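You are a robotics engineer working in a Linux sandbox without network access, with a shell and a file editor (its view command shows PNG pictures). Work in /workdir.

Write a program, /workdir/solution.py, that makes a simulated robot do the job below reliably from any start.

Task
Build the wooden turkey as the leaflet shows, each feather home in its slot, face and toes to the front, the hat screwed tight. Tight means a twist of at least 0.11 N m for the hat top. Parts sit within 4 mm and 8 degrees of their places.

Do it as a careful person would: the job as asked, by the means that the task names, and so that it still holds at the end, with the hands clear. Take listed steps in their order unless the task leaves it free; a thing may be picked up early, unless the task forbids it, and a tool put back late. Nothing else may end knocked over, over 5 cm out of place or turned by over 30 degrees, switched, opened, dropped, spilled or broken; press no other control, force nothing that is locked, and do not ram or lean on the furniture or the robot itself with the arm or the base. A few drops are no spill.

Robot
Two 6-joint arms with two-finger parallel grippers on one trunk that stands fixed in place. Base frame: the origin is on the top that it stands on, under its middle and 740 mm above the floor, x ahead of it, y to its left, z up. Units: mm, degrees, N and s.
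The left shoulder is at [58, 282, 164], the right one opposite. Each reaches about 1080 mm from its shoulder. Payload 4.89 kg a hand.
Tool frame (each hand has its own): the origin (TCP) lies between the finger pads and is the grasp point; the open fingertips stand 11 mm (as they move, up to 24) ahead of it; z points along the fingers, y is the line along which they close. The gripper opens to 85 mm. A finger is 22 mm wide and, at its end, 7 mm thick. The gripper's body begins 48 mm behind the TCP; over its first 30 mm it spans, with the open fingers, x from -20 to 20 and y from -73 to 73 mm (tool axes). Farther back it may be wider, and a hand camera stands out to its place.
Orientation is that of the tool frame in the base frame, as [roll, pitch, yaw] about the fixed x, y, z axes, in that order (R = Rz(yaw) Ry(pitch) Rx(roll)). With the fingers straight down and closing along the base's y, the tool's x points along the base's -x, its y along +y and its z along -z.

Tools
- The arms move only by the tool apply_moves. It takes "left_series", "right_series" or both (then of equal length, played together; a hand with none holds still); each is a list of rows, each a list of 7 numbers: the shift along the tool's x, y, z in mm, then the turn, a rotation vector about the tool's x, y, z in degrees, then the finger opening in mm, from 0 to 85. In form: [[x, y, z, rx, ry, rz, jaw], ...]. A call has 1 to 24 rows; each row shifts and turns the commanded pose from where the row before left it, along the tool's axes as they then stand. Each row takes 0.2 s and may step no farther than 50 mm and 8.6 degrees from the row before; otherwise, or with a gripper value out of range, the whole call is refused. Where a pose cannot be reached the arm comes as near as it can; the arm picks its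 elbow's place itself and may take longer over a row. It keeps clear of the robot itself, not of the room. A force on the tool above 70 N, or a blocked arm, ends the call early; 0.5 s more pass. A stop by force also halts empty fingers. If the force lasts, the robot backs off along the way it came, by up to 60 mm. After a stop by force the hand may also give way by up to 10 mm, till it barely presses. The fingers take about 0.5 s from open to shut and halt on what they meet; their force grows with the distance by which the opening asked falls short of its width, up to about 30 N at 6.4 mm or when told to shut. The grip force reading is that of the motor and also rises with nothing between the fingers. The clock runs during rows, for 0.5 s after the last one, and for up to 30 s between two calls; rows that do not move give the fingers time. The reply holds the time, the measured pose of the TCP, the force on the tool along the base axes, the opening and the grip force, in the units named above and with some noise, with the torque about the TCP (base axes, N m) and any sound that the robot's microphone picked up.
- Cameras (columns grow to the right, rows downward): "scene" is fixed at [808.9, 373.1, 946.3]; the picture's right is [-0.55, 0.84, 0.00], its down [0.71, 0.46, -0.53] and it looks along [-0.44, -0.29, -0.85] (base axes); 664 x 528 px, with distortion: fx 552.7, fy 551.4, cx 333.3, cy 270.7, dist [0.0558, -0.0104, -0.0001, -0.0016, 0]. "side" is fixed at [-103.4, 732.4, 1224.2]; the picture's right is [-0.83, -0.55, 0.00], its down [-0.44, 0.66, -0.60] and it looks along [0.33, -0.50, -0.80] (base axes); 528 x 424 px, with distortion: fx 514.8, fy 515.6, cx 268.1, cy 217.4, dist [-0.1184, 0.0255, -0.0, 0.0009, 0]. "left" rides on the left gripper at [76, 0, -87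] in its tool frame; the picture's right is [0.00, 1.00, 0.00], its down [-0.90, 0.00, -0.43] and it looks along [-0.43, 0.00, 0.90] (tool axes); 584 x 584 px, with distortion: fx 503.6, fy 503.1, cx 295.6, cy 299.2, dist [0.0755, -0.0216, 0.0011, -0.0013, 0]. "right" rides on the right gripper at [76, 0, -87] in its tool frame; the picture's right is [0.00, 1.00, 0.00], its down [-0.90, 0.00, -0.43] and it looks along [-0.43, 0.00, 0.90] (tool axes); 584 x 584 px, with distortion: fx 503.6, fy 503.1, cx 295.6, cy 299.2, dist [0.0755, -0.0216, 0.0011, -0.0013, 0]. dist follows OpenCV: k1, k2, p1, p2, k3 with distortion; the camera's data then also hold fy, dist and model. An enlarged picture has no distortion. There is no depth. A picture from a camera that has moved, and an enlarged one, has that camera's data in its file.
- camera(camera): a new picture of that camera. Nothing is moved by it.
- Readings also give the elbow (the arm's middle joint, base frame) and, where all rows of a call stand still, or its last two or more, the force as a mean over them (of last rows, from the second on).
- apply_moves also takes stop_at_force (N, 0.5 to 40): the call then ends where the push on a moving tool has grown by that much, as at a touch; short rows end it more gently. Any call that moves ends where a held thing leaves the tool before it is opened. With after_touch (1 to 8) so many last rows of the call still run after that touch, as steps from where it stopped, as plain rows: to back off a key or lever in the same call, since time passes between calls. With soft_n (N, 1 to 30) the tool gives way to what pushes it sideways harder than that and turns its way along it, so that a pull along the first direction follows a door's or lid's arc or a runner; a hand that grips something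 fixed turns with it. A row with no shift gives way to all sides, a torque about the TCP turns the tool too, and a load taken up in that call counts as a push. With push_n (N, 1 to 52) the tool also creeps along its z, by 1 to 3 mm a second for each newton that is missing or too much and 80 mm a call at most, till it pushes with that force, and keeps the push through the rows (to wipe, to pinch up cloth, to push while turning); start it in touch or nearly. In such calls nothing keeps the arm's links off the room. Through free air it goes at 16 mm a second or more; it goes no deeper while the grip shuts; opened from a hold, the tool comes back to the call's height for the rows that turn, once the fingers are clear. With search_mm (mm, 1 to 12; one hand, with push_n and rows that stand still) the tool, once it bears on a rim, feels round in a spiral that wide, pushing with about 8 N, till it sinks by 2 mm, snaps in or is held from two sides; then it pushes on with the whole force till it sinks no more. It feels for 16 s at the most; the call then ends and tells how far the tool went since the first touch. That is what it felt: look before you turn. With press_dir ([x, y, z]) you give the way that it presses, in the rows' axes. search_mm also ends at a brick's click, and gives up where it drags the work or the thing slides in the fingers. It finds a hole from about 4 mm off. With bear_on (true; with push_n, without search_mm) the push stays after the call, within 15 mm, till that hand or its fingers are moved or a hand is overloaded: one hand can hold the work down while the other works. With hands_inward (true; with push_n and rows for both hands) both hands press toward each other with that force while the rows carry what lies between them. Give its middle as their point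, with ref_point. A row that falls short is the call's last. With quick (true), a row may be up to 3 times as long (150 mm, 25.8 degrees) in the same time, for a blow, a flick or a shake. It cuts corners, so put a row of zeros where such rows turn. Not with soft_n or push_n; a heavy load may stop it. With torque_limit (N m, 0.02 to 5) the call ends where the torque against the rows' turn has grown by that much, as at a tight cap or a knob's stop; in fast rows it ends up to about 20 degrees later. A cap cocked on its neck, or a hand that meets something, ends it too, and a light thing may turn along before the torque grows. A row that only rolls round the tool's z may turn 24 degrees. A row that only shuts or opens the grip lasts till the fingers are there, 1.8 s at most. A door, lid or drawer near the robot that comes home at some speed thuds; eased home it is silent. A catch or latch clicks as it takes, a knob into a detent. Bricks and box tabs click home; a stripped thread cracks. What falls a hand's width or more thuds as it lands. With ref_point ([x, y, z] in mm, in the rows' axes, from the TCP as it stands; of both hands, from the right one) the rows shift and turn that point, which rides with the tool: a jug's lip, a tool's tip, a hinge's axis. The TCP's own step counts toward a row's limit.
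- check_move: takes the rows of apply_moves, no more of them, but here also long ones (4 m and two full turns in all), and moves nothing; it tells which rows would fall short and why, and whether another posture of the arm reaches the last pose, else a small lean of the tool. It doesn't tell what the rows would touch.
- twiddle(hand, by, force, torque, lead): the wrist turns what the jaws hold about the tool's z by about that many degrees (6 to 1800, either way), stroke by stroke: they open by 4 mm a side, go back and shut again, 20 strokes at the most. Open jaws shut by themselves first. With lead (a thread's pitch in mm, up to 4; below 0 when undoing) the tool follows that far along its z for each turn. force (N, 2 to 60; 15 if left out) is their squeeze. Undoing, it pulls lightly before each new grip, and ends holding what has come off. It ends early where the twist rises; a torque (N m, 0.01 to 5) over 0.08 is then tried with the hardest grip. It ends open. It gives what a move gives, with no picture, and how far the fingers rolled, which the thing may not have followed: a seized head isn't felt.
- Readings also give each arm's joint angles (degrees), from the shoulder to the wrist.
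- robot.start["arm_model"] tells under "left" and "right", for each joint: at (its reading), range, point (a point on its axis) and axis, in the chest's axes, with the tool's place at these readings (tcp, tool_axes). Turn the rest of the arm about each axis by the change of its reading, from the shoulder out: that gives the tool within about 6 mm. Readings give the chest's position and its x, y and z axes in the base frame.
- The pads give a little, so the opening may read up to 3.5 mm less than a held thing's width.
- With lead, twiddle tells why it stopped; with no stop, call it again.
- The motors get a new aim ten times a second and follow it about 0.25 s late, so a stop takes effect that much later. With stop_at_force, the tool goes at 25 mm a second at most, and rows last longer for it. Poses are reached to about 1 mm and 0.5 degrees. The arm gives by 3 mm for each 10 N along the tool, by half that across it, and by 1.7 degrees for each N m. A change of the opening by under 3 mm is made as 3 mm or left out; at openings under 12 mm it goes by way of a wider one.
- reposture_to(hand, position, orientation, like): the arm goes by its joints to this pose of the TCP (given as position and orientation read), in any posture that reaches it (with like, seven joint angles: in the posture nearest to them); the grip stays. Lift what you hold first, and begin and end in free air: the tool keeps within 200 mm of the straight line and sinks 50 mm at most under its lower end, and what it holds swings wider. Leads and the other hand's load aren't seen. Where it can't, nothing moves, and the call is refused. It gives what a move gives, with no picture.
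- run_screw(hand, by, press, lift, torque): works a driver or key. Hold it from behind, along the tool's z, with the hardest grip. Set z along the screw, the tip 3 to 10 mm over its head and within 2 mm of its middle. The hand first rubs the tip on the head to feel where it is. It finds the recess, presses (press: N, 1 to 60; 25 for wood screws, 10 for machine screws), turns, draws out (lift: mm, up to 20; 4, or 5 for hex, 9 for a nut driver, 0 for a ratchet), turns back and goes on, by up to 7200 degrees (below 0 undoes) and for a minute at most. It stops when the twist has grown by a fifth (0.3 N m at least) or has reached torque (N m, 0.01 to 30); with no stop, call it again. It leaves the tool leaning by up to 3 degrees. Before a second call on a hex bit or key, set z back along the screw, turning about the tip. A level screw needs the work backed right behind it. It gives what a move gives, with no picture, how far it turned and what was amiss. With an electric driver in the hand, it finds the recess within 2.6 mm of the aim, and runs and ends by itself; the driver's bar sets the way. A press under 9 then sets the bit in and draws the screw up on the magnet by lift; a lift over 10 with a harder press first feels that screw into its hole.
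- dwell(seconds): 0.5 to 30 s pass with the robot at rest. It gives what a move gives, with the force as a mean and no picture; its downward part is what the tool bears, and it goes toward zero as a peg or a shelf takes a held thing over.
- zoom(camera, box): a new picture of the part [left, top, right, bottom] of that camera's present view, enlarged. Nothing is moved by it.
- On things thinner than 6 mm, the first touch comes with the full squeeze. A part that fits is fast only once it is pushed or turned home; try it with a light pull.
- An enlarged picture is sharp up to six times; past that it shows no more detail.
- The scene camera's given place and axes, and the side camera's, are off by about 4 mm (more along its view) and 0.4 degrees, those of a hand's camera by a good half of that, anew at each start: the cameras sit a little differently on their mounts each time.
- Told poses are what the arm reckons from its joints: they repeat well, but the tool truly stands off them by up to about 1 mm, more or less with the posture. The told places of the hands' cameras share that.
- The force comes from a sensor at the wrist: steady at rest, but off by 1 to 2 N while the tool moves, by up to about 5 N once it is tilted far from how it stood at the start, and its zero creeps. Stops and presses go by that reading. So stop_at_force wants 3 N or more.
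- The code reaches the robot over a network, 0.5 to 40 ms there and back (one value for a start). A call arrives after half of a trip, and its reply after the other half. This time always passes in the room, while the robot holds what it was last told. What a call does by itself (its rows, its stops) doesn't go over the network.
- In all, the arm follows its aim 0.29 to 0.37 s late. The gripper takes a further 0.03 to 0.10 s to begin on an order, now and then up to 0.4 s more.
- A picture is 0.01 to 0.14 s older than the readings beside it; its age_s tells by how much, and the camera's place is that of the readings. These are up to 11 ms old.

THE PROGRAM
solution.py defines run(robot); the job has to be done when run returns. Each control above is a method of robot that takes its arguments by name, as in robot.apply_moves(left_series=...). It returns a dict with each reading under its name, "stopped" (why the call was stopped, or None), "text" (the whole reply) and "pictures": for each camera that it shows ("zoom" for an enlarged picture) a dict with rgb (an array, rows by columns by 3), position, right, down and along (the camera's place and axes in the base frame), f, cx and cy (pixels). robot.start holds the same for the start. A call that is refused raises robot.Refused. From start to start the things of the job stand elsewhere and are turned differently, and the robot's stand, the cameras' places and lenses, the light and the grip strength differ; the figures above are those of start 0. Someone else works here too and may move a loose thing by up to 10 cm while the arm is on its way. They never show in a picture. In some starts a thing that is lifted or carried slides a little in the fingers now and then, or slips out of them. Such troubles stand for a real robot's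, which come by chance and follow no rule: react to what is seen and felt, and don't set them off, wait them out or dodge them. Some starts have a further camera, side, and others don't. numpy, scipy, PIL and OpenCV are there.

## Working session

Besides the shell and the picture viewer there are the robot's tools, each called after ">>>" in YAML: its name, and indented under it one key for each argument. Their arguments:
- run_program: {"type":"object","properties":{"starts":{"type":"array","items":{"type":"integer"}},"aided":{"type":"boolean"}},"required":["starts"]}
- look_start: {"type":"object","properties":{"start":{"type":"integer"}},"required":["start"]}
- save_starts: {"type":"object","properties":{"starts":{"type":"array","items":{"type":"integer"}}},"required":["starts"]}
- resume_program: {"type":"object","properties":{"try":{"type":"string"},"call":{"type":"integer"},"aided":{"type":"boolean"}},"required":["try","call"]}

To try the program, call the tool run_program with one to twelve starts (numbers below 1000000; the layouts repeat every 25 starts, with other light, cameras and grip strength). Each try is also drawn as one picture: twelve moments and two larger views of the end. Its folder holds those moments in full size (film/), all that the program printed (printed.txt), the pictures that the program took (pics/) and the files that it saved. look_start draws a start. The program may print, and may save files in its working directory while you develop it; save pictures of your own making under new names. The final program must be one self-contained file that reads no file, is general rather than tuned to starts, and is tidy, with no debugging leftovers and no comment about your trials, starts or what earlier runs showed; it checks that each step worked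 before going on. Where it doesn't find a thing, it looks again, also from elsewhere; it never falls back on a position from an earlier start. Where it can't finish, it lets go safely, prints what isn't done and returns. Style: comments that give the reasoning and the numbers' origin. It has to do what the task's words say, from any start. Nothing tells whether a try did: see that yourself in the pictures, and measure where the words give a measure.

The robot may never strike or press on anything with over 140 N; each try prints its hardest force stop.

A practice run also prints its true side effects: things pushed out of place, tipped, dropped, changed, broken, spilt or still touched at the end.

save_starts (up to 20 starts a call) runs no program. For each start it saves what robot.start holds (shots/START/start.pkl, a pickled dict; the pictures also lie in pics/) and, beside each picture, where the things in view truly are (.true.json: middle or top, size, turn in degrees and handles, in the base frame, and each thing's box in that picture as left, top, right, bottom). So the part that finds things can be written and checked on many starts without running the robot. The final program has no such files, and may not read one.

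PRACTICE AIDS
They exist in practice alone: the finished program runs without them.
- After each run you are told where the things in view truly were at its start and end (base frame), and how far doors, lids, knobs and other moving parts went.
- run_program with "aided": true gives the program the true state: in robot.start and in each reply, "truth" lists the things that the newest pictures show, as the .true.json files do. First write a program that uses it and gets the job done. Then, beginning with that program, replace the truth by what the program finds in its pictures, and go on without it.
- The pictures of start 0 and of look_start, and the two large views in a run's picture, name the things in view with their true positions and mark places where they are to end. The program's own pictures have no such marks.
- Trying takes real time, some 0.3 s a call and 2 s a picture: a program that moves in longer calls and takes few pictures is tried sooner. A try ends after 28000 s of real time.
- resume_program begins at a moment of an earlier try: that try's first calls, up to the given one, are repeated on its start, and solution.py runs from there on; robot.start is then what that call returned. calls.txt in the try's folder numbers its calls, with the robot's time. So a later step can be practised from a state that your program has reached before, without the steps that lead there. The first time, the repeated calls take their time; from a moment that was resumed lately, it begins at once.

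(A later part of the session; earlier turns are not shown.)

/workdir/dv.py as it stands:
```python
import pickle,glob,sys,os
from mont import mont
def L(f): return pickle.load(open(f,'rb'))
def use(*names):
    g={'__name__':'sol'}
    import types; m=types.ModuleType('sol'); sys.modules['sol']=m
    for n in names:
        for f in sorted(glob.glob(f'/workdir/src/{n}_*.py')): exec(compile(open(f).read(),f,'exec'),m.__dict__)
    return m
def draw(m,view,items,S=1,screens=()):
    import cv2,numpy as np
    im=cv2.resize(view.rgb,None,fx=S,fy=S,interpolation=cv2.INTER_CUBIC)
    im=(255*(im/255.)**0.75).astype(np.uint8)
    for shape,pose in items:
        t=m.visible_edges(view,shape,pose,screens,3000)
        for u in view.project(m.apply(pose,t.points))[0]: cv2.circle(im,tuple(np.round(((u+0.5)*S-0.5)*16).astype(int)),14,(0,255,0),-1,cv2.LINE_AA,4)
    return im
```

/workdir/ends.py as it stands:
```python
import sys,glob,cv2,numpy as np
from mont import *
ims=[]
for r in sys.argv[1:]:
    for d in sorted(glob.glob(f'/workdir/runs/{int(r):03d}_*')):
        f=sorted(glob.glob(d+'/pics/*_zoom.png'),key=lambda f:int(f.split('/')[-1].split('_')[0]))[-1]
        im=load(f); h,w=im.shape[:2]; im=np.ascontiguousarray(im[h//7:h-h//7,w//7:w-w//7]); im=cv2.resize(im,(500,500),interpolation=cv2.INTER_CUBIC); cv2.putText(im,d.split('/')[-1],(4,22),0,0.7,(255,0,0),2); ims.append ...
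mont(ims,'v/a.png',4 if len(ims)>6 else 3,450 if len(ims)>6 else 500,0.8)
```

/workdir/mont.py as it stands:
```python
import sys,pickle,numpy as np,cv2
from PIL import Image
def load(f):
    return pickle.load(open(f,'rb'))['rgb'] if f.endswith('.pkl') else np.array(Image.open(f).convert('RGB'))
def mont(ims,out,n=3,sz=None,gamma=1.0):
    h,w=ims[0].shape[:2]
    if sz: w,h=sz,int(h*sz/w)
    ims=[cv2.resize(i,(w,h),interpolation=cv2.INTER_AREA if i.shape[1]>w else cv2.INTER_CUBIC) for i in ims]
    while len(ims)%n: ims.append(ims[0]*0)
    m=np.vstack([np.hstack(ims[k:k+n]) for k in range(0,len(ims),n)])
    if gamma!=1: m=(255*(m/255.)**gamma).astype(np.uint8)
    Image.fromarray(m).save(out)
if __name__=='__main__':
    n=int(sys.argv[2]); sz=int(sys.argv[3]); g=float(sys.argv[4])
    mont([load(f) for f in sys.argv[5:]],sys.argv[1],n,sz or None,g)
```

>>> run_program:
  starts: [38,39,40,42,43,44,45,46,47,48]

```text
start 38: the program ran to its end; ended at 826 s after 462 calls; force stops 0; side effects: none; picture: runs/058_start38/film.png
truly, at the start (base frame, mm): turkey stand middle [217.0, 101.0, 81.0], turned -3.0 degrees; red feather middle [345.0, 255.0, 75.0], turned -86.0 degrees; orange feather middle [334.0, 423.0, 75.0], turned -86.0 degrees; yellow feather middle [403.0, 343.0, 75.0], turned -86.0 degrees; green feather middle [341.0, 311.0, 75.0], turned -86.0 degrees; yellow feather middle [407.0, 287.0, 75.0], turned -86.0 degrees; orange feather middle [338.0, 367.0, 75.0], turned -86.0 degrees; red feather middle [400.0, 399.0, 75.0], turned -86.0 degrees; purple feather middle [399.0, -151.0, 51.0], turned -74.0 degrees; cream feather middle [331.0, -145.0, 51.0], turned -74.0 degrees; blue feather middle [386.0, -105.0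, 51.0], turned -74.0 degrees; blue feather middle [318.0, -99.0, 51.0], turned -74.0 degrees; cream feather middle [413.0, -197.0, 51.0], turned -74.0 degrees; purple feather middle [344.0, -192.0, 51.0], turned -74.0 degrees; orange feet middle [210.0, -76.0, 5.0], turned 44.0 degrees; turkey body middle [241.0, -342.0, 28.0], turned -16.0 degrees
truly, at the end (base frame, mm): turkey stand middle [219.0, 100.0, 81.0], turned -2.0 degrees; red feather middle [127.0, 166.0, 87.0], turned 178.0 degrees; orange feather middle [291.0, 160.0, 113.0], turned 178.0 degrees; yellow feather middle [259.0, 161.0, 129.0], turned 178.0 degrees; green feather middle [222.0, 162.0, 136.0], turned 178.0 degrees; yellow feather middle [184.0, 164.0, 129.0], turned -2.0 degrees; orange feather middle [152.0, 166.0, 113.0], turned -2.0 degrees; red feather middle [316.0, 159.0, 87.0], turned 178.0 degrees; purple feather middle [154.0, 129.0, 84.0], turned 178.0 degrees; cream feather middle [178.0, 128.0, 102.0], turned -2.0 degrees; blue feather middle [205.0, 127.0, 111.0], turned -2.0 degrees; blue feather middle [236.0, 126.0, 111.0], turned -2.0 degrees; cream feather middle [263.0, 125.0, 102.0], turned -2.0 degrees; purple feather middle [286.0, 124.0, 84.0], turned -2.0 degrees; orange feet middle [217.0, 43.0, 25.0], turned -2.0 degrees; turkey body middle [218.0, 57.0, 58.0], turned -3.0 degrees
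Trying again: the short cream feather did not go in.
The turkey is built and its hat is tight.

start 39: the program ran to its end; ended at 795 s after 459 calls; force stops 0; side effects: none; picture: runs/058_start39/film.png
truly, at the start (base frame, mm): turkey stand middle [285.0, 45.0, 81.0], turned -85.0 degrees; red feather middle [321.0, 262.0, 75.0], turned -108.0 degrees; orange feather middle [372.0, 422.0, 75.0], turned -108.0 degrees; yellow feather middle [407.0, 323.0, 75.0], turned -108.0 degrees; green feather middle [338.0, 315.0, 75.0], turned -108.0 degrees; yellow feather middle [390.0, 269.0, 75.0], turned -108.0 degrees; orange feather middle [355.0, 369.0, 75.0], turned -108.0 degrees; red feather middle [424.0, 376.0, 75.0], turned -108.0 degrees; purple feather middle [423.0, -226.0, 51.0], turned -82.0 degrees; cream feather middle [356.0, -211.0, 51.0], turned -82.0 degrees; blue feather middle [417.0, -179.0, 51.0], turned -82.0 degrees; blue feather middle [350.0, -163.0, 51.0], turned -82.0 degrees; cream feather middle [429.0, -274.0, 51.0], turned -82.0 degrees; purple feather middle [363.0, -259.0, 51.0], turned -82.0 degrees; orange feet middle [508.0, 62.0, 5.0], turned -69.0 degrees; turkey body middle [125.0, -111.0, 28.0], turned -174.0 degrees
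truly, at the end (base frame, mm): turkey stand middle [283.0, 46.0, 81.0], turned -86.0 degrees; red feather middle [352.0, -44.0, 87.0], turned 94.0 degrees; orange feather middle [352.0, -19.0, 113.0], turned 94.0 degrees; yellow feather middle [350.0, 13.0, 129.0], turned -86.0 degrees; green feather middle [345.0, 50.0, 136.0], turned -86.0 degrees; yellow feather middle [343.0, 87.0, 129.0], turned -86.0 degrees; orange feather middle [342.0, 119.0, 113.0], turned -86.0 degrees; red feather middle [339.0, 144.0, 87.0], turned -86.0 degrees; purple feather middle [305.0, 113.0, 84.0], turned -86.0 degrees; cream feather middle [307.0, 90.0, 102.0], turned -86.0 degrees; blue feather middle [311.0, 32.0, 111.0], turned -86.0 degrees; blue feather middle [309.0, 63.0, 111.0], turned -86.0 degrees; cream feather middle [312.0, 5.0, 102.0], turned -86.0 degrees; purple feather middle [314.0, -18.0, 84.0], turned -86.0 degrees; orange feet middle [227.0, 42.0, 25.0], turned -87.0 degrees; turkey wings middle [240.0, 43.0, 70.0], turned 94.0 degrees
Trying again: the wings is not where it was.
The turkey is built and its hat is tight.

start 40: the program ran to its end; ended at 858 s after 473 calls; force stops 0; side effects: none; picture: runs/058_start40/film.png
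truly, at the start (base frame, mm): turkey stand middle [240.0, 102.0, 81.0], turned -92.0 degrees; red feather middle [278.0, 351.0, 75.0], turned -114.0 degrees; orange feather middle [348.0, 504.0, 75.0], turned -114.0 degrees; yellow feather middle [371.0, 401.0, 75.0], turned -114.0 degrees; green feather middle [301.0, 402.0, 75.0], turned -114.0 degrees; yellow feather middle [348.0, 350.0, 75.0], turned -114.0 degrees; orange feather middle [325.0, 453.0, 75.0], turned -114.0 degrees; red feather middle [394.0, 452.0, 75.0], turned -114.0 degrees; purple feather middle [383.0, -178.0, 51.0], turned -89.0 degrees; cream feather middle [318.0, -156.0, 51.0], turned -89.0 degrees; blue feather middle [382.0, -130.0, 51.0], turned -89.0 degrees; blue feather middle [317.0, -108.0, 51.0], turned -89.0 degrees; cream feather middle [384.0, -226.0, 51.0], turned -89.0 degrees; purple feather middle [320.0, -204.0, 51.0], turned -89.0 degrees; orange feet middle [449.0, 50.0, 5.0], turned 162.0 degrees; turkey wings middle [7.0, 164.0, 24.0], turned 3.0 degrees
truly, at the end (base frame, mm): turkey stand middle [239.0, 98.0, 81.0], turned -101.0 degrees; red feather middle [284.0, -6.0, 87.0], turned 79.0 degrees; orange feather middle [289.0, 18.0, 113.0], turned 79.0 degrees; yellow feather middle [295.0, 50.0, 129.0], turned 79.0 degrees; green feather middle [301.0, 86.0, 136.0], turned -101.0 degrees; yellow feather middle [308.0, 123.0, 129.0], turned -101.0 degrees; orange feather middle [315.0, 154.0, 113.0], turned -101.0 degrees; red feather middle [318.0, 179.0, 87.0], turned -101.0 degrees; purple feather middle [278.0, 158.0, 84.0], turned -101.0 degrees; cream feather middle [273.0, 135.0, 102.0], turned -101.0 degrees; blue feather middle [263.0, 78.0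, 111.0], turned -101.0 degrees; blue feather middle [269.0, 108.0, 111.0], turned -101.0 degrees; cream feather middle [258.0, 51.0, 102.0], turned -101.0 degrees; purple feather middle [254.0, 28.0, 84.0], turned -101.0 degrees; orange feet middle [184.0, 108.0, 25.0], turned -99.0 degrees; turkey body middle [197.0, 106.0, 58.0], turned -10.0 degrees
The turkey is built and its hat is tight.

start 42: the program ran to its end; ended at 932 s after 501 calls; force stops 0; side effects: none; picture: runs/058_start42/film.png
truly, at the start (base frame, mm): turkey stand middle [270.0, -41.0, 81.0], turned -91.0 degrees; red feather middle [358.0, 144.0, 75.0], turned -109.0 degrees; orange feather middle [413.0, 303.0, 75.0], turned -109.0 degrees; yellow feather middle [446.0, 202.0, 75.0], turned -109.0 degrees; green feather middle [376.0, 197.0, 75.0], turned -109.0 degrees; yellow feather middle [428.0, 149.0, 75.0], turned -109.0 degrees; orange feather middle [395.0, 250.0, 75.0], turned -109.0 degrees; red feather middle [464.0, 255.0, 75.0], turned -109.0 degrees; purple feather middle [444.0, -276.0, 51.0], turned -74.0 degrees; cream feather middle [376.0, -270.0, 51.0], turned -74.0 degrees; blue feather middle [431.0, -229.0, 51.0], turned -74.0 degrees; blue feather middle [363.0, -224.0, 51.0], turned -74.0 degrees; cream feather middle [458.0, -322.0, 51.0], turned -74.0 degrees; purple feather middle [389.0, -316.0, 51.0], turned -74.0 degrees; orange feet middle [242.0, -479.0, 5.0], turned 174.0 degrees; turkey body middle [107.0, -241.0, 28.0], turned -147.0 degrees
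truly, at the end (base frame, mm): turkey stand middle [270.0, -40.0, 81.0], turned -92.0 degrees; red feather middle [335.0, 53.0, 87.0], turned -92.0 degrees; orange feather middle [331.0, -111.0, 113.0], turned -92.0 degrees; yellow feather middle [333.0, -79.0, 129.0], turned -92.0 degrees; green feather middle [333.0, -41.0, 136.0], turned -92.0 degrees; yellow feather middle [334.0, -4.0, 129.0], turned -92.0 degrees; orange feather middle [335.0, 28.0, 113.0], turned -92.0 degrees; red feather middle [330.0, -136.0, 87.0], turned 88.0 degrees; purple feather middle [299.0, 25.0, 84.0], turned -92.0 degrees; cream feather middle [298.0, 2.0, 102.0], turned -92.0 degrees; blue feather middle [297.0, -56.0, 111.0], turned -92.0 degrees; blue feather middle [297.0, -25.0, 111.0], turned -92.0 degrees; cream feather middle [296.0, -83.0, 102.0], turned -92.0 degrees; purple feather middle [295.0, -106.0, 84.0], turned -92.0 degrees; orange feet middle [213.0, -38.0, 25.0], turned -92.0 degrees; turkey body middle [227.0, -39.0, 58.0], turned -91.0 degrees
Trying again: the right arm did not get through: stopped in row 5 (right hand): the held thing left the tool; the commanded pose is now the measured one.
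Trying again: the right arm did not get through: stopped in row 6 (right hand): the held thing left the tool; the commanded pose is now the measured one.
The turkey is built and its hat is tight.

start 43: the program ran to its end; ended at 1055 s after 582 calls; force stops 0; side effects: none; picture: runs/058_start43/film.png
truly, at the start (base frame, mm): turkey stand middle [368.0, 14.0, 81.0], turned 4.0 degrees; red feather middle [338.0, 161.0, 75.0], turned -90.0 degrees; orange feather middle [338.0, 329.0, 75.0], turned -90.0 degrees; yellow feather middle [402.0, 245.0, 75.0], turned -90.0 degrees; green feather middle [338.0, 217.0, 75.0], turned -90.0 degrees; yellow feather middle [402.0, 189.0, 75.0], turned -90.0 degrees; orange feather middle [338.0, 273.0, 75.0], turned -90.0 degrees; red feather middle [402.0, 301.0, 75.0], turned -90.0 degrees; purple feather middle [382.0, -306.0, 51.0], turned -100.0 degrees; cream feather middle [323.0, -272.0, 51.0], turned -100.0 degrees; blue feather middle [390.0, -259.0, 51.0], turned -100.0 degrees; blue feather middle [331.0, -225.0, 51.0], turned -100.0 degrees; cream feather middle [374.0, -354.0, 51.0], turned -100.0 degrees; purple feather middle [315.0, -319.0, 51.0], turned -100.0 degrees; orange feet middle [92.0, -116.0, 5.0], turned 162.0 degrees; turkey body middle [167.0, -302.0, 28.0], turned -128.0 degrees
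truly, at the end (base frame, mm): turkey stand middle [366.0, 8.0, 81.0], turned 1.0 degrees; red feather middle [270.0, 69.0, 87.0], turned 1.0 degrees; orange feather middle [433.0, 73.0, 113.0], turned -179.0 degrees; yellow feather middle [401.0, 72.0, 129.0], turned -179.0 degrees; green feather middle [364.0, 71.0, 136.0], turned -178.0 degrees; yellow feather middle [327.0, 70.0, 129.0], turned -179.0 degrees; orange feather middle [295.0, 70.0, 113.0], turned 1.0 degrees; red feather middle [459.0, 73.0, 87.0], turned -179.0 degrees; purple feather middle [299.0, 34.0, 84.0], turned 1.0 degrees; cream feather middle [322.0, 34.0, 102.0], turned -179.0 degrees; blue feather middle [380.0, 36.0, 111.0], turned 1.0 degrees; blue feather middle [350.0, 35.0, 111.0], turned 1.0 degrees; cream feather middle [408.0, 36.0, 102.0], turned 1.0 degrees; purple feather middle [431.0, 37.0, 84.0], turned 1.0 degrees; orange feet middle [367.0, -48.0, 25.0], turned 1.0 degrees; turkey body middle [367.0, -35.0, 58.0], turned -88.0 degrees
Trying again: the long red feather did not go in.
Trying again: the long red feather did not go in.
Trying again: the long orange feather did not go in.
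Trying again: the right arm did not get through: stopped in row 7 (right hand): the held thing left the tool; the commanded pose is now the measured one.
The turkey is built and its hat is tight.

start 44: the program ran to its end; ended at 858 s after 470 calls; force stops 0; side effects: none; picture: runs/058_start44/film.png
truly, at the start (base frame, mm): turkey stand middle [403.0, -1.0, 81.0], turned -85.0 degrees; red feather middle [337.0, 176.0, 75.0], turned -105.0 degrees; orange feather middle [380.0, 339.0, 75.0], turned -105.0 degrees; yellow feather middle [420.0, 241.0, 75.0], turned -105.0 degrees; green feather middle [351.0, 230.0, 75.0], turned -105.0 degrees; yellow feather middle [406.0, 187.0, 75.0], turned -105.0 degrees; orange feather middle [366.0, 285.0, 75.0], turned -105.0 degrees; red feather middle [435.0, 295.0, 75.0], turned -105.0 degrees; purple feather middle [355.0, -310.0, 51.0], turned -96.0 degrees; cream feather middle [294.0, -279.0, 51.0], turned -96.0 degrees; blue feather middle [360.0, -262.0, 51.0], turned -96.0 degrees; blue feather middle [299.0, -232.0, 51.0], turned -96.0 degrees; cream feather middle [350.0, -358.0, 51.0], turned -96.0 degrees; purple feather middle [289.0, -327.0, 51.0], turned -96.0 degrees; orange feet middle [199.0, -25.0, 5.0], turned 17.0 degrees; turkey body middle [115.0, -139.0, 28.0], turned -137.0 degrees
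truly, at the end (base frame, mm): turkey stand middle [401.0, -3.0, 81.0], turned -84.0 degrees; red feather middle [473.0, -91.0, 87.0], turned -84.0 degrees; orange feather middle [472.0, -65.0, 113.0], turned -84.0 degrees; yellow feather middle [468.0, -34.0, 129.0], turned -84.0 degrees; green feather middle [464.0, 3.0, 136.0], turned -84.0 degrees; yellow feather middle [460.0, 41.0, 129.0], turned -84.0 degrees; orange feather middle [458.0, 73.0, 113.0], turned -84.0 degrees; red feather middle [455.0, 97.0, 87.0], turned -84.0 degrees; purple feather middle [422.0, 65.0, 84.0], turned -84.0 degrees; cream feather middle [424.0, 42.0, 102.0], turned -84.0 degrees; blue feather middle [430.0, -15.0, 111.0], turned -84.0 degrees; blue feather middle [427.0, 15.0, 111.0], turned -84.0 degrees; cream feather middle [432.0, -43.0, 102.0], turned -84.0 degrees; purple feather middle [435.0, -66.0, 84.0], turned -84.0 degrees; orange feet middle [345.0, -9.0, 25.0], turned -84.0 degrees; turkey body middle [359.0, -7.0, 58.0], turned -84.0 degrees
Trying again: the wings has shifted in the fingers.
The turkey is built and its hat is tight.

start 45: the program ran to its end; ended at 2254 s after 1005 calls; force stops 0; side effects: none; picture: runs/058_start45/film.png
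truly, at the start (base frame, mm): turkey stand middle [252.0, 55.0, 81.0], turned 114.0 degrees; red feather middle [279.0, 274.0, 75.0], turned -104.0 degrees; orange feather middle [319.0, 438.0, 75.0], turned -104.0 degrees; yellow feather middle [361.0, 341.0, 75.0], turned -104.0 degrees; green feather middle [292.0, 329.0, 75.0], turned -104.0 degrees; yellow feather middle [347.0, 286.0, 75.0], turned -104.0 degrees; orange feather middle [305.0, 383.0, 75.0], turned -104.0 degrees; red feather middle [374.0, 395.0, 75.0], turned -104.0 degrees; purple feather middle [317.0, -197.0, 51.0], turned -70.0 degrees; cream feather middle [249.0, -197.0, 51.0], turned -70.0 degrees; blue feather middle [300.0, -152.0, 51.0], turned -70.0 degrees; blue feather middle [232.0, -152.0, 51.0], turned -70.0 degrees; cream feather middle [334.0, -242.0, 51.0], turned -70.0 degrees; purple feather middle [265.0, -242.0, 51.0], turned -70.0 degrees; orange feet middle [422.0, -297.0, 5.0], turned 80.0 degrees; turkey body middle [495.0, 81.0, 28.0], turned -136.0 degrees
truly, at the end (base frame, mm): turkey stand middle [248.0, 55.0, 81.0], turned 114.0 degrees; red feather middle [229.0, -57.0, 87.0], turned 114.0 degrees; orange feather middle [163.0, 93.0, 113.0], turned -66.0 degrees; yellow feather middle [176.0, 64.0, 129.0], turned 114.0 degrees; green feather middle [191.0, 29.0, 136.0], turned 113.0 degrees; yellow feather middle [206.0, -5.0, 129.0], turned 114.0 degrees; orange feather middle [219.0, -34.0, 113.0], turned 114.0 degrees; red feather middle [153.0, 116.0, 87.0], turned -66.0 degrees; purple feather middle [250.0, -16.0, 84.0], turned -66.0 degrees; cream feather middle [241.0, 5.0, 102.0], turned -66.0 degrees; blue feather middle [230.0, 30.0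, 111.0], turned -66.0 degrees; blue feather middle [218.0, 58.0, 111.0], turned -66.0 degrees; cream feather middle [206.0, 83.0, 102.0], turned -66.0 degrees; purple feather middle [197.0, 104.0, 84.0], turned -66.0 degrees; orange feet middle [300.0, 77.0, 25.0], turned 114.0 degrees; turkey body middle [288.0, 71.0, 58.0], turned -156.0 degrees
Trying again: the long red feather did not go in.
Trying again: the hat has come off the stud.
Not done: hat.

start 46: the program ran to its end; ended at 875 s after 504 calls; force stops 0; side effects: none; picture: runs/058_start46/film.png
truly, at the start (base frame, mm): turkey stand middle [353.0, 134.0, 81.0], turned 179.0 degrees; red feather middle [381.0, 269.0, 75.0], turned -85.0 degrees; orange feather middle [366.0, 436.0, 75.0], turned -85.0 degrees; yellow feather middle [437.0, 358.0, 75.0], turned -85.0 degrees; green feather middle [376.0, 325.0, 75.0], turned -85.0 degrees; yellow feather middle [442.0, 302.0, 75.0], turned -85.0 degrees; orange feather middle [371.0, 381.0, 75.0], turned -85.0 degrees; red feather middle [432.0, 414.0, 75.0], turned -85.0 degrees; purple feather middle [347.0, -186.0, 51.0], turned -103.0 degrees; cream feather middle [290.0, -147.0, 51.0], turned -103.0 degrees; blue feather middle [358.0, -139.0, 51.0], turned -103.0 degrees; blue feather middle [301.0, -101.0, 51.0], turned -103.0 degrees; cream feather middle [336.0, -232.0, 51.0], turned -103.0 degrees; purple feather middle [279.0, -194.0, 51.0], turned -103.0 degrees; orange feet middle [71.0, -149.0, 5.0], turned 166.0 degrees; turkey body middle [191.0, 87.0, 28.0], turned -99.0 degrees
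truly, at the end (base frame, mm): turkey stand middle [352.0, 132.0, 81.0], turned -168.0 degrees; red feather middle [458.0, 89.0, 87.0], turned -168.0 degrees; orange feather middle [297.0, 57.0, 113.0], turned -168.0 degrees; yellow feather middle [329.0, 62.0, 129.0], turned -168.0 degrees; green feather middle [365.0, 71.0, 136.0], turned -168.0 degrees; yellow feather middle [402.0, 78.0, 129.0], turned -168.0 degrees; orange feather middle [433.0, 85.0, 113.0], turned -168.0 degrees; red feather middle [272.0, 51.0, 87.0], turned 12.0 degrees; purple feather middle [422.0, 119.0, 84.0], turned 12.0 degrees; cream feather middle [400.0, 114.0, 102.0], turned 12.0 degrees; blue feather middle [343.0, 103.0, 111.0], turned 12.0 degrees; blue feather middle [373.0, 108.0, 111.0], turned -168.0 degrees; cream feather middle [316.0, 97.0, 102.0], turned 12.0 degrees; purple feather middle [293.0, 92.0, 84.0], turned -168.0 degrees; orange feet middle [341.0, 187.0, 25.0], turned -168.0 degrees; turkey body middle [343.0, 174.0, 58.0], turned -79.0 degrees
Trying again: the long orange feather did not go in.
Trying again: the long yellow feather did not go in.
Trying again: the short purple feather did not go in.
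The turkey is built and its hat is tight.

start 47: the program ran to its end; ended at 1074 s after 608 calls; force stops 0; side effects: none; picture: runs/058_start47/film.png
truly, at the start (base frame, mm): turkey stand middle [305.0, 92.0, 81.0], turned -89.0 degrees; red feather middle [287.0, 314.0, 75.0], turned -100.0 degrees; orange feather middle [317.0, 479.0, 75.0], turned -100.0 degrees; yellow feather middle [365.0, 385.0, 75.0], turned -100.0 degrees; green feather middle [297.0, 369.0, 75.0], turned -100.0 degrees; yellow feather middle [355.0, 330.0, 75.0], turned -100.0 degrees; orange feather middle [307.0, 424.0, 75.0], turned -100.0 degrees; red feather middle [375.0, 441.0, 75.0], turned -100.0 degrees; purple feather middle [379.0, -153.0, 51.0], turned -99.0 degrees; cream feather middle [319.0, -119.0, 51.0], turned -99.0 degrees; blue feather middle [386.0, -105.0, 51.0], turned -99.0 degrees; blue feather middle [327.0, -72.0, 51.0], turned -99.0 degrees; cream feather middle [371.0, -200.0, 51.0], turned -99.0 degrees; purple feather middle [312.0, -166.0, 51.0], turned -99.0 degrees; orange feet middle [334.0, -379.0, 5.0], turned -82.0 degrees; turkey body middle [161.0, -55.0, 28.0], turned 1.0 degrees
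truly, at the end (base frame, mm): turkey stand middle [304.0, 92.0, 81.0], turned -89.0 degrees; red feather middle [369.0, -1.0, 87.0], turned 91.0 degrees; orange feather middle [366.0, 163.0, 113.0], turned -89.0 degrees; yellow feather middle [368.0, 56.0, 129.0], turned -89.0 degrees; green feather middle [367.0, 93.0, 136.0], turned -89.0 degrees; yellow feather middle [366.0, 131.0, 129.0], turned -89.0 degrees; orange feather middle [369.0, 24.0, 113.0], turned 91.0 degrees; red feather middle [364.0, 188.0, 87.0], turned -89.0 degrees; purple feather middle [329.0, 158.0, 84.0], turned -89.0 degrees; cream feather middle [330.0, 135.0, 102.0], turned -89.0 degrees; blue feather middle [330.0, 108.0, 111.0], turned -89.0 degrees; blue feather middle [331.0, 77.0, 111.0], turned -89.0 degrees; cream feather middle [332.0, 50.0, 102.0], turned -89.0 degrees; purple feather middle [332.0, 27.0, 84.0], turned -89.0 degrees; orange feet middle [247.0, 90.0, 25.0], turned -87.0 degrees; turkey body middle [261.0, 91.0, 58.0], turned -1.0 degrees
Trying again: the long red feather did not go in.
Trying again: the long red feather did not go in.
Trying again: the long red feather did not go in.
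Trying again: the long red feather did not go in.
Trying again: the long red feather did not go in.
Trying again: the left arm did not get through: stopped in row 24 (left hand): the held thing left the tool; the commanded pose is now the measured one.
Trying again: the long red feather did not go in.
Trying again: the long orange feather did not go in.
Trying again: the long green feather did not go in.
Trying again: the feet did not go in.
The turkey is built and its hat is tight.

start 48: the program ran to its end; ended at 839 s after 492 calls; force stops 0; side effects: none; picture: runs/058_start48/film.png
truly, at the start (base frame, mm): turkey stand middle [301.0, 56.0, 81.0], turned -69.0 degrees; red feather middle [244.0, 292.0, 75.0], turned -111.0 degrees; orange feather middle [305.0, 448.0, 75.0], turned -111.0 degrees; yellow feather middle [334.0, 347.0, 75.0], turned -111.0 degrees; green feather middle [265.0, 344.0, 75.0], turned -111.0 degrees; yellow feather middle [314.0, 295.0, 75.0], turned -111.0 degrees; orange feather middle [285.0, 396.0, 75.0], turned -111.0 degrees; red feather middle [355.0, 399.0, 75.0], turned -111.0 degrees; purple feather middle [322.0, -195.0, 51.0], turned -90.0 degrees; cream feather middle [258.0, -171.0, 51.0], turned -90.0 degrees; blue feather middle [323.0, -147.0, 51.0], turned -90.0 degrees; blue feather middle [259.0, -123.0, 51.0], turned -90.0 degrees; cream feather middle [322.0, -243.0, 51.0], turned -90.0 degrees; purple feather middle [258.0, -219.0, 51.0], turned -90.0 degrees; orange feet middle [493.0, 103.0, 5.0], turned 124.0 degrees; turkey body middle [112.0, -197.0, 28.0], turned -47.0 degrees
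truly, at the end (base frame, mm): turkey stand middle [299.0, 54.0, 81.0], turned -68.0 degrees; red feather middle [392.0, -11.0, 87.0], turned 112.0 degrees; orange feather middle [384.0, 13.0, 113.0], turned 112.0 degrees; yellow feather middle [371.0, 42.0, 129.0], turned -68.0 degrees; green feather middle [357.0, 77.0, 136.0], turned -68.0 degrees; yellow feather middle [344.0, 111.0, 129.0], turned -68.0 degrees; orange feather middle [332.0, 141.0, 113.0], turned -68.0 degrees; red feather middle [322.0, 164.0, 87.0], turned -68.0 degrees; purple feather middle [299.0, 125.0, 84.0], turned -68.0 degrees; cream feather middle [339.0, 24.0, 102.0], turned -68.0 degrees; blue feather middle [318.0, 78.0, 111.0], turned -68.0 degrees; blue feather middle [329.0, 49.0, 111.0], turned -68.0 degrees; cream feather middle [308.0, 103.0, 102.0], turned -68.0 degrees; purple feather middle [348.0, 2.0, 84.0], turned -68.0 degrees; orange feet middle [246.0, 32.0, 25.0], turned -67.0 degrees; turkey body middle [259.0, 38.0, 58.0], turned 24.0 degrees
Trying again: the long green feather did not go in.
Trying again: the wings has been moved.
The turkey is built and its hat is tight.
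```

```bash
cd /workdir && python3 ends.py 58 && grep -n "twiddle" runs/058_start45/calls.txt | cut -c1-250 | head; tail -5 runs/058_start45/calls.txt | cut -c1-200; ls runs/058_start45/pics | wc -l
```

```text
468:468 729.4 s twiddle
1001 2244.8 s apply_moves
1002 2245.9 s apply_moves
1003 2247.4 s apply_moves
1004 2249.9 s apply_moves
1005 2254.2 s apply_moves
858
```

View /workdir/v/a.png

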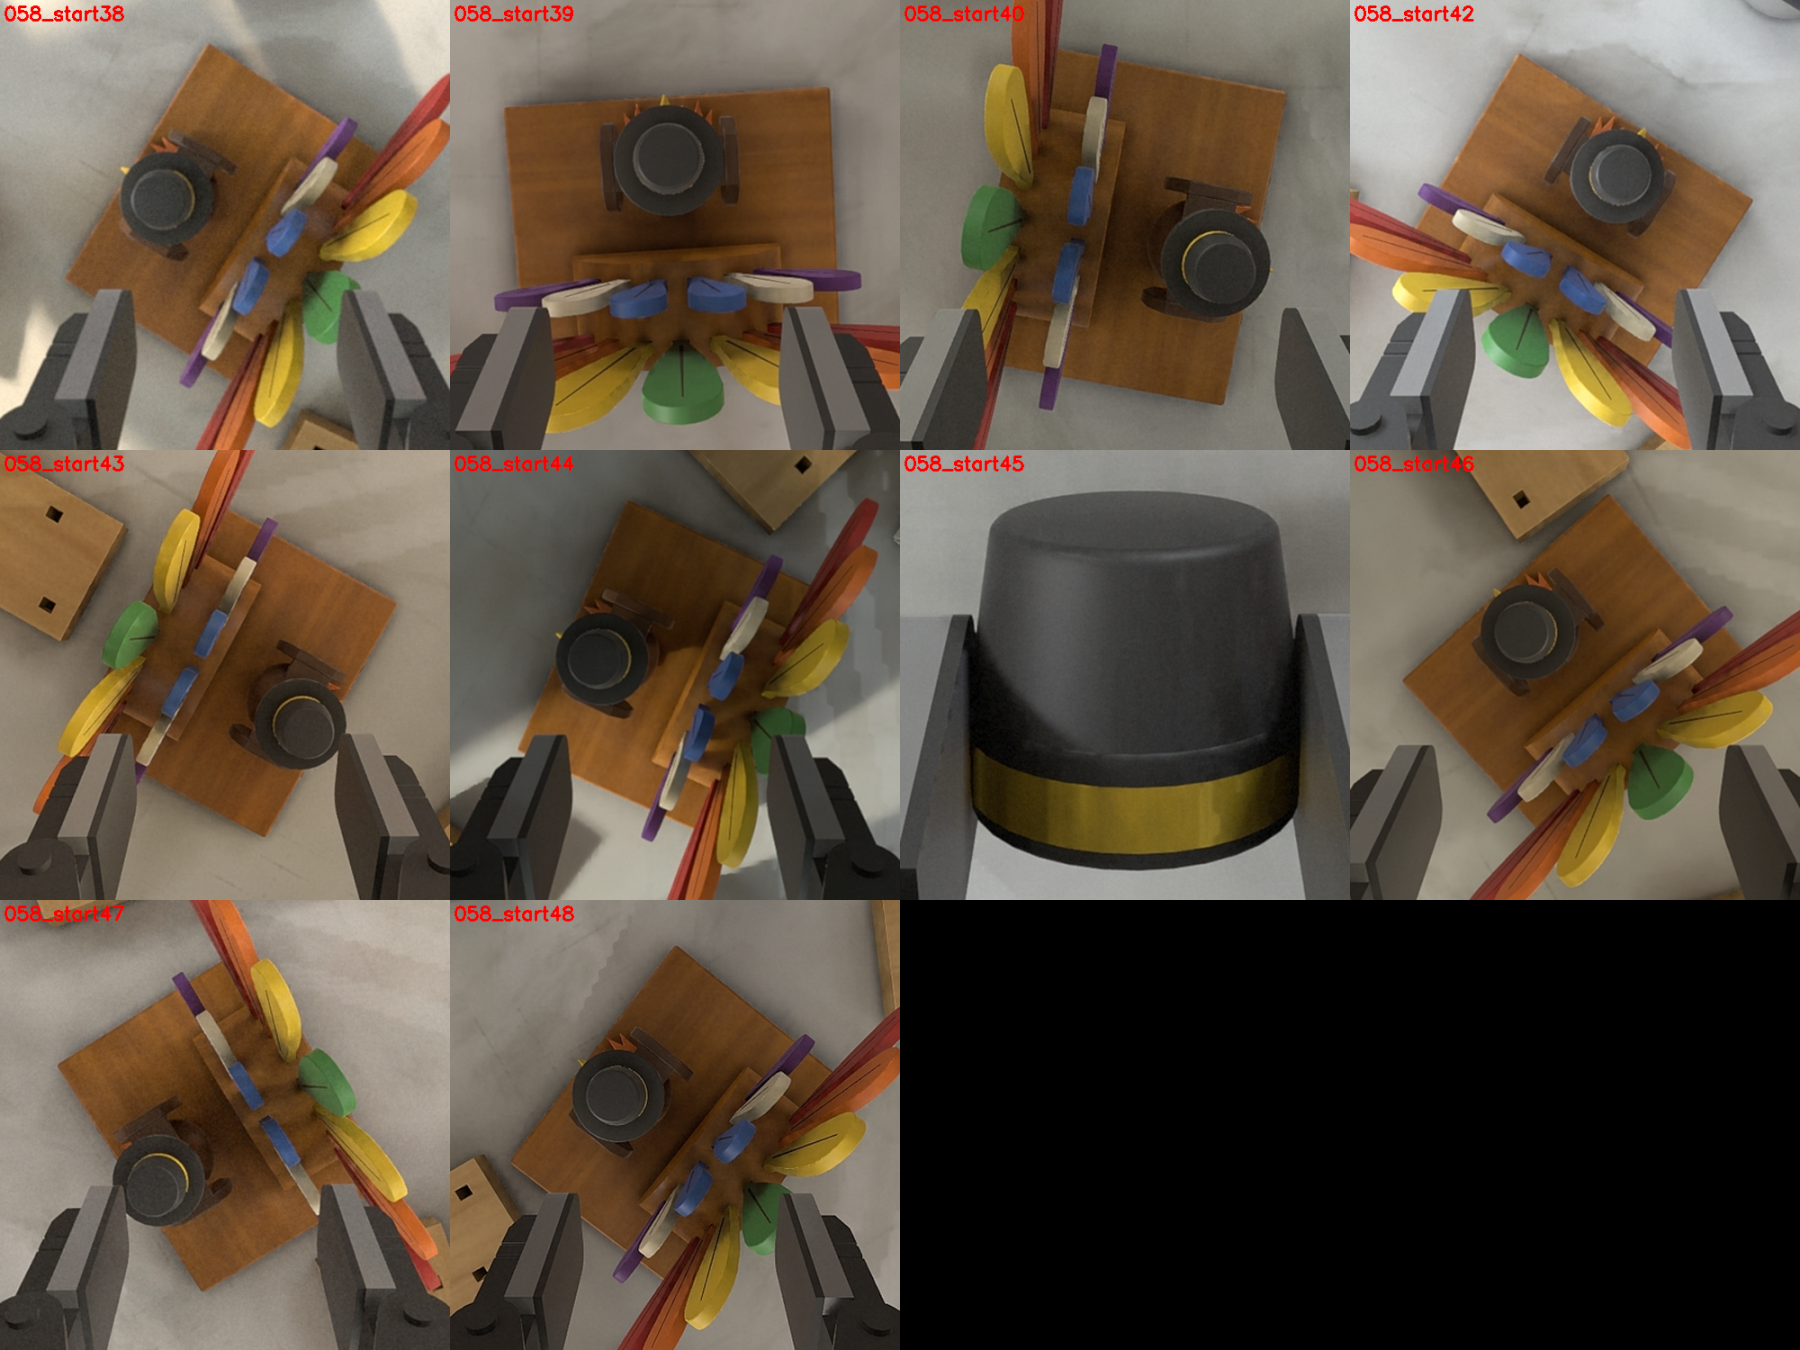

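```bash
cd /workdir && sed -n 455,520p runs/058_start45/calls.txt | awk '{printf "%s %s %s | ", $1,$2,$4}'; echo; ls runs/058_start45/pics | grep png | sort -n | awk '{printf "%s ", $0}' | cut -c1-100; cat vw.py mont.py; ls runs/058_start45; cat runs/058_start45/pics/$(ls runs/058_start45/pics | grep json | sort -n | tail -1)
```

```text
455 694.5 apply_moves | 456 694.5 camera | 457 696.6 apply_moves | 458 698.4 apply_moves | 459 700.3 apply_moves | 460 703.7 apply_moves | 461 703.7 camera | 462 703.8 zoom | 463 705.3 apply_moves | 464 705.3 camera | 465 705.4 zoom | 466 706.8 apply_moves | 467 708.3 apply_moves | 468 729.4 twiddle | 469 729.4 camera | 470 729.5 zoom | 471 731.1 apply_moves | 472 733.5 apply_moves | 473 733.5 camera | 474 733.6 zoom | 475 738.8 apply_moves | 476 738.8 camera | 477 738.9 zoom | 478 750.8 apply_moves | 479 750.8 camera | 480 750.9 zoom | 481 764.2 apply_moves | 482 764.2 camera | 483 764.2 zoom | 484 779.2 apply_moves | 485 779.2 camera | 486 780.9 apply_moves | 487 781.0 camera | 488 783.5 apply_moves | 489 783.5 camera | 490 786.2 apply_moves | 491 786.2 camera | 492 788.0 apply_moves | 493 788.0 camera | 494 790.9 apply_moves | 495 790.9 camera | 496 792.7 apply_moves | 497 792.7 camera | 498 795.5 apply_moves | 499 795.5 camera | 500 798.4 apply_moves | 501 798.4 camera | 502 800.4 apply_moves | 503 800.4 camera | 504 819.5 apply_moves | 505 819.6 camera | 506 819.6 zoom | 507 841.8 apply_moves | 508 841.8 camera | 509 841.8 zoom | 510 875.7 apply_moves | 511 875.7 camera | 512 877.7 apply_moves | 513 877.7 camera | 514 879.2 apply_moves | 515 882.9 apply_moves | 516 885.0 apply_moves | 517 887.5 apply_moves | 518 887.5 camera | 519 887.5 zoom | 520 893.2 apply_moves | 
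000_left.png 000_right.png 000_scene.png 000_side.png 005_left.png 007_left.png 009_left.png 012_lef
from dv import *
m=use(*'abcdefghijkl'); globals().update({k:v for k,v in vars(m).items() if not k.startswith('__')})
np.set_printoptions(precision=2,suppress=True,linewidth=160)
KINDS={k.name:k for k in (STAND,LONG_RACK,SHORT_RACK,LEAFLET,COLOUR_CARD,FEET,BODY,WINGS,COLLAR,HEAD,BRIM,HAT,*FEATHERS)}
def RUN(r):
    a,_,b=str(r).partition('_'); return glob.glob(f'/workdir/runs/{int(a):03d}_'+(f'start{b}' if b else '*'))[0]
def LV(r,n):
    d=L(f'{RUN(r)}/view{int(n):04d}.pkl'); P=d['pose']
    v=View(cv2.imdecode(d['rgb'],1),d['f'],d['centre'],P)
    v.white=d['white']; dp=cv2.imdecode(d['depth'],-1).astype(np.float32); dp[dp>60000]=np.inf; v.depth=dp; v.d=d; v.n=int(n)
    v.things=[(KINDS[n],p,c,b) for n,p,c,b in d['things']]; return v
def nums(r): return sorted(int(f[-8:-4]) for f in glob.glob(RUN(r)+'/view*.pkl'))
def overlay(v,S=1,on=True):
    it=[(k.shape,p) for k,p,c,b in v.things]
    im=draw(m,v,it if on else [],S,it); im=np.ascontiguousarray(im); cv2.putText(im,str(v.n),(4,22),0,0.7,(255,0,0),2); return im
class FakeRobot:
    class Refused(Exception): pass
def builder(r,n):
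    """A Builder with the state saved at that call, for offline planning."""
    s=n if isinstance(n,dict) else L(f'{RUN(r)}/state{int(n):04d}.pkl'); rb=FakeRobot(); st={'pictures':{}}
    for h in HANDS:
        a=s['arms'][h]; P=a.get('pose',a.get('aim')); q=a.get('joints'); q=inverse(h,P) if q is None else q
        C=P@(a['mount'] if 'mount' in a else a['camera'][0])
        st.update({h+'_position':P[:3,3],h+'_orientation':Rotation.from_matrix(P[:3,:3]).as_euler('xyz',degrees=True),h+'_joint angles':np.insert(q,2,0),h+'_grip_width':a.get('width',a['load_width'] if a['load'] is not None else a['jaw']),h+'_contact_force':[0,0,0],h+'_torque':[0,0,0]})
        st['pictures'][h]=dict(rgb=np.zeros((584,584,3)),f=503.6,cx=292,cy=292,position=C[:3,3],right=C[:3,0],down=C[:3,1],along=C[:3,2])
    rb.start=st; B=Builder(rb); T=B.scene.things; K={t.kind.name:t.kind for t in T}
    ref=lambda c: None if c is None else B.rig.arms[c] if isinstance(c,str) else T[c]
    for t,x in zip(T,s['things']): t.kind,t.local,t.carrier,t.built,t.missing=K[x[0]],x[1],ref(x[2]),x[3],x[4]
    for t,f in zip(T,s.get('fallen',())): t.fallen=f
    B.scene.region,B.surveys=s['region'],s['surveys']
    for a in B.arms:
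        a.__dict__.update({k:v for k,v in s['arms'][a.hand].items() if k in('jaw','lens','load','load_width','tries','unsure','way_out')}); a.load=ref(a.load)
    return B
if __name__=='__main__':
    r=sys.argv[1]; ims=[overlay(LV(r,n.rstrip('-')),1,not n.endswith('-')) for n in sys.argv[2:]]
    n=len(ims); mont(ims,'v/a.png',n if n<4 else 3 if n<7 else 4,None if n<4 else 480 if n<7 else 380,1.0)
import sys,pickle,numpy as np,cv2
from PIL import Image
def load(f):
    return pickle.load(open(f,'rb'))['rgb'] if f.endswith('.pkl') else np.array(Image.open(f).convert('RGB'))
def mont(ims,out,n=3,sz=None,gamma=1.0):
    h,w=ims[0].shape[:2]
    if sz: w,h=sz,int(h*sz/w)
    ims=[cv2.resize(i,(w,h),interpolation=cv2.INTER_AREA if i.shape[1]>w else cv2.INTER_CUBIC) for i in ims]
    while len(ims)%n: ims.append(ims[0]*0)
    m=np.vstack([np.hstack(ims[k:k+n]) for k in range(0,len(ims),n)])
    if gamma!=1: m=(255*(m/255.)**gamma).astype(np.uint8)
    Image.fromarray(m).save(out)
if __name__=='__main__':
    n=int(sys.argv[2]); sz=int(sys.argv[3]); g=float(sys.argv[4])
    mont([load(f) for f in sys.argv[5:]],sys.argv[1],n,sz or None,g)
calls.txt
film
film.png
pics
printed.txt
solution.py
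{"position": [466.4, 15.2, 151.7], "right": [-0.9995, -0.0308, 0.0134], "down": [-0.0279, 0.9827, 0.1831], "along": [-0.0189, 0.1827, -0.983], "f": 1251.5, "cx": 305.4, "cy": 98.7, "age_s": 0.03}
```

```bash
cd /workdir && cat > pv.py <<'E'
import sys,glob,cv2,numpy as np
from mont import *
a,b=sys.argv[1].split('_'); d=f'/workdir/runs/{int(a):03d}_start{b}/pics/'
ims=[]
for n in sys.argv[2:]:
    fs=[f for f in glob.glob(d+'*.png') if int(f.split('/')[-1].split('_')[0])==int(n)]
    for f in fs[:1]:
        im=np.ascontiguousarray(cv2.resize(load(f),(584,584))); cv2.putText(im,f.split('/')[-1][:-4],(4,22),0,0.7,(255,0,0),2); ims.append(im)
n=len(ims); mont(ims,'v/a.png',n if n<4 else 3 if n<7 else 4,None if n<4 else 480 if n<7 else 400,0.8)
E
python3 pv.py 58_45 456 461 462 464 465 469 470 474 477 480 483 509
```

```text
(no output)
```

View /workdir/v/a.png

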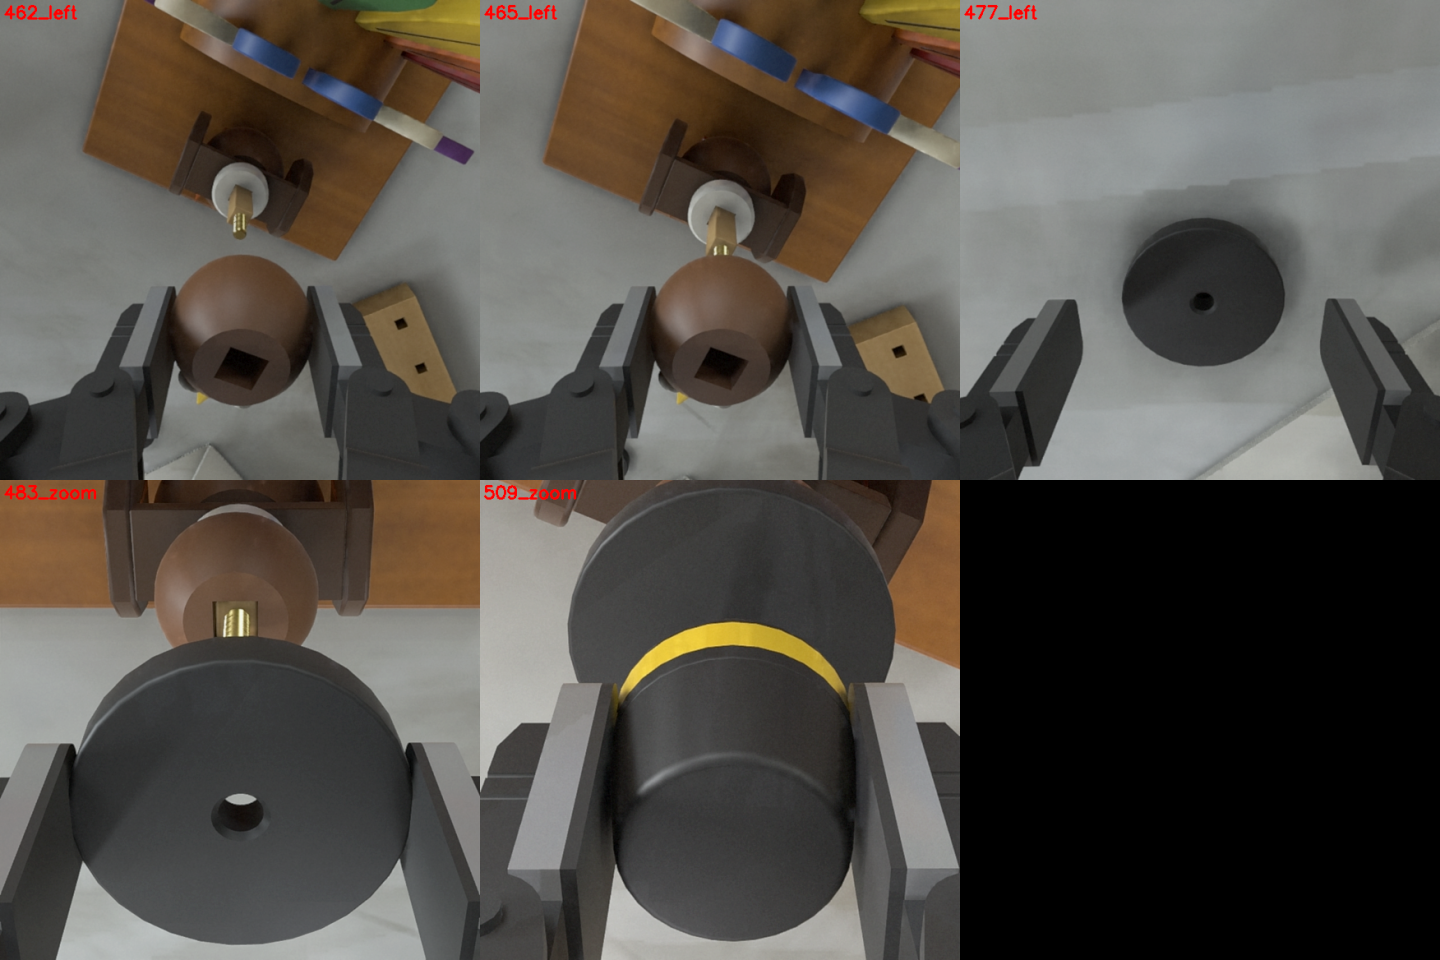

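```bash
cd /workdir && ls runs/058_start45/pics | grep png | sort -n | awk -F_ '$1>=495 && $1<=640 {printf "%s ", $0}' | sed 's/.png//g'; python3 pv.py 58_45 $(ls runs/058_start45/pics | grep png | sort -n | awk -F_ '$1>=504 && $1<=530 {print $1}' | uniq | head -16)
```

```text
498_right 500_right 505_right 506_zoom 508_right 509_zoom 514_right 515_zoom 518_right 519_zoom 521_right 522_zoom 524_left 525_zoom 527_right 528_zoom 531_left 533_left 535_left 537_left 539_left 541_right 543_right 545_right 547_right 549_right 551_right 552_zoom 555_left 556_zoom 558_right 560_right 566_right 567_zoom 569_left 570_zoom 572_right 573_zoom 576_left 578_left 583_left 584_zoom 586_left 587_zoom 593_left 594_zoom 596_right 597_zoom 599_left 600_zoom 603_left 605_left 610_left 611_zoom 613_left 614_zoom 620_left 621_zoom 623_left 624_zoom 626_right 627_zoom 630_left 632_left 637_left 638_zoom 640_left 
```

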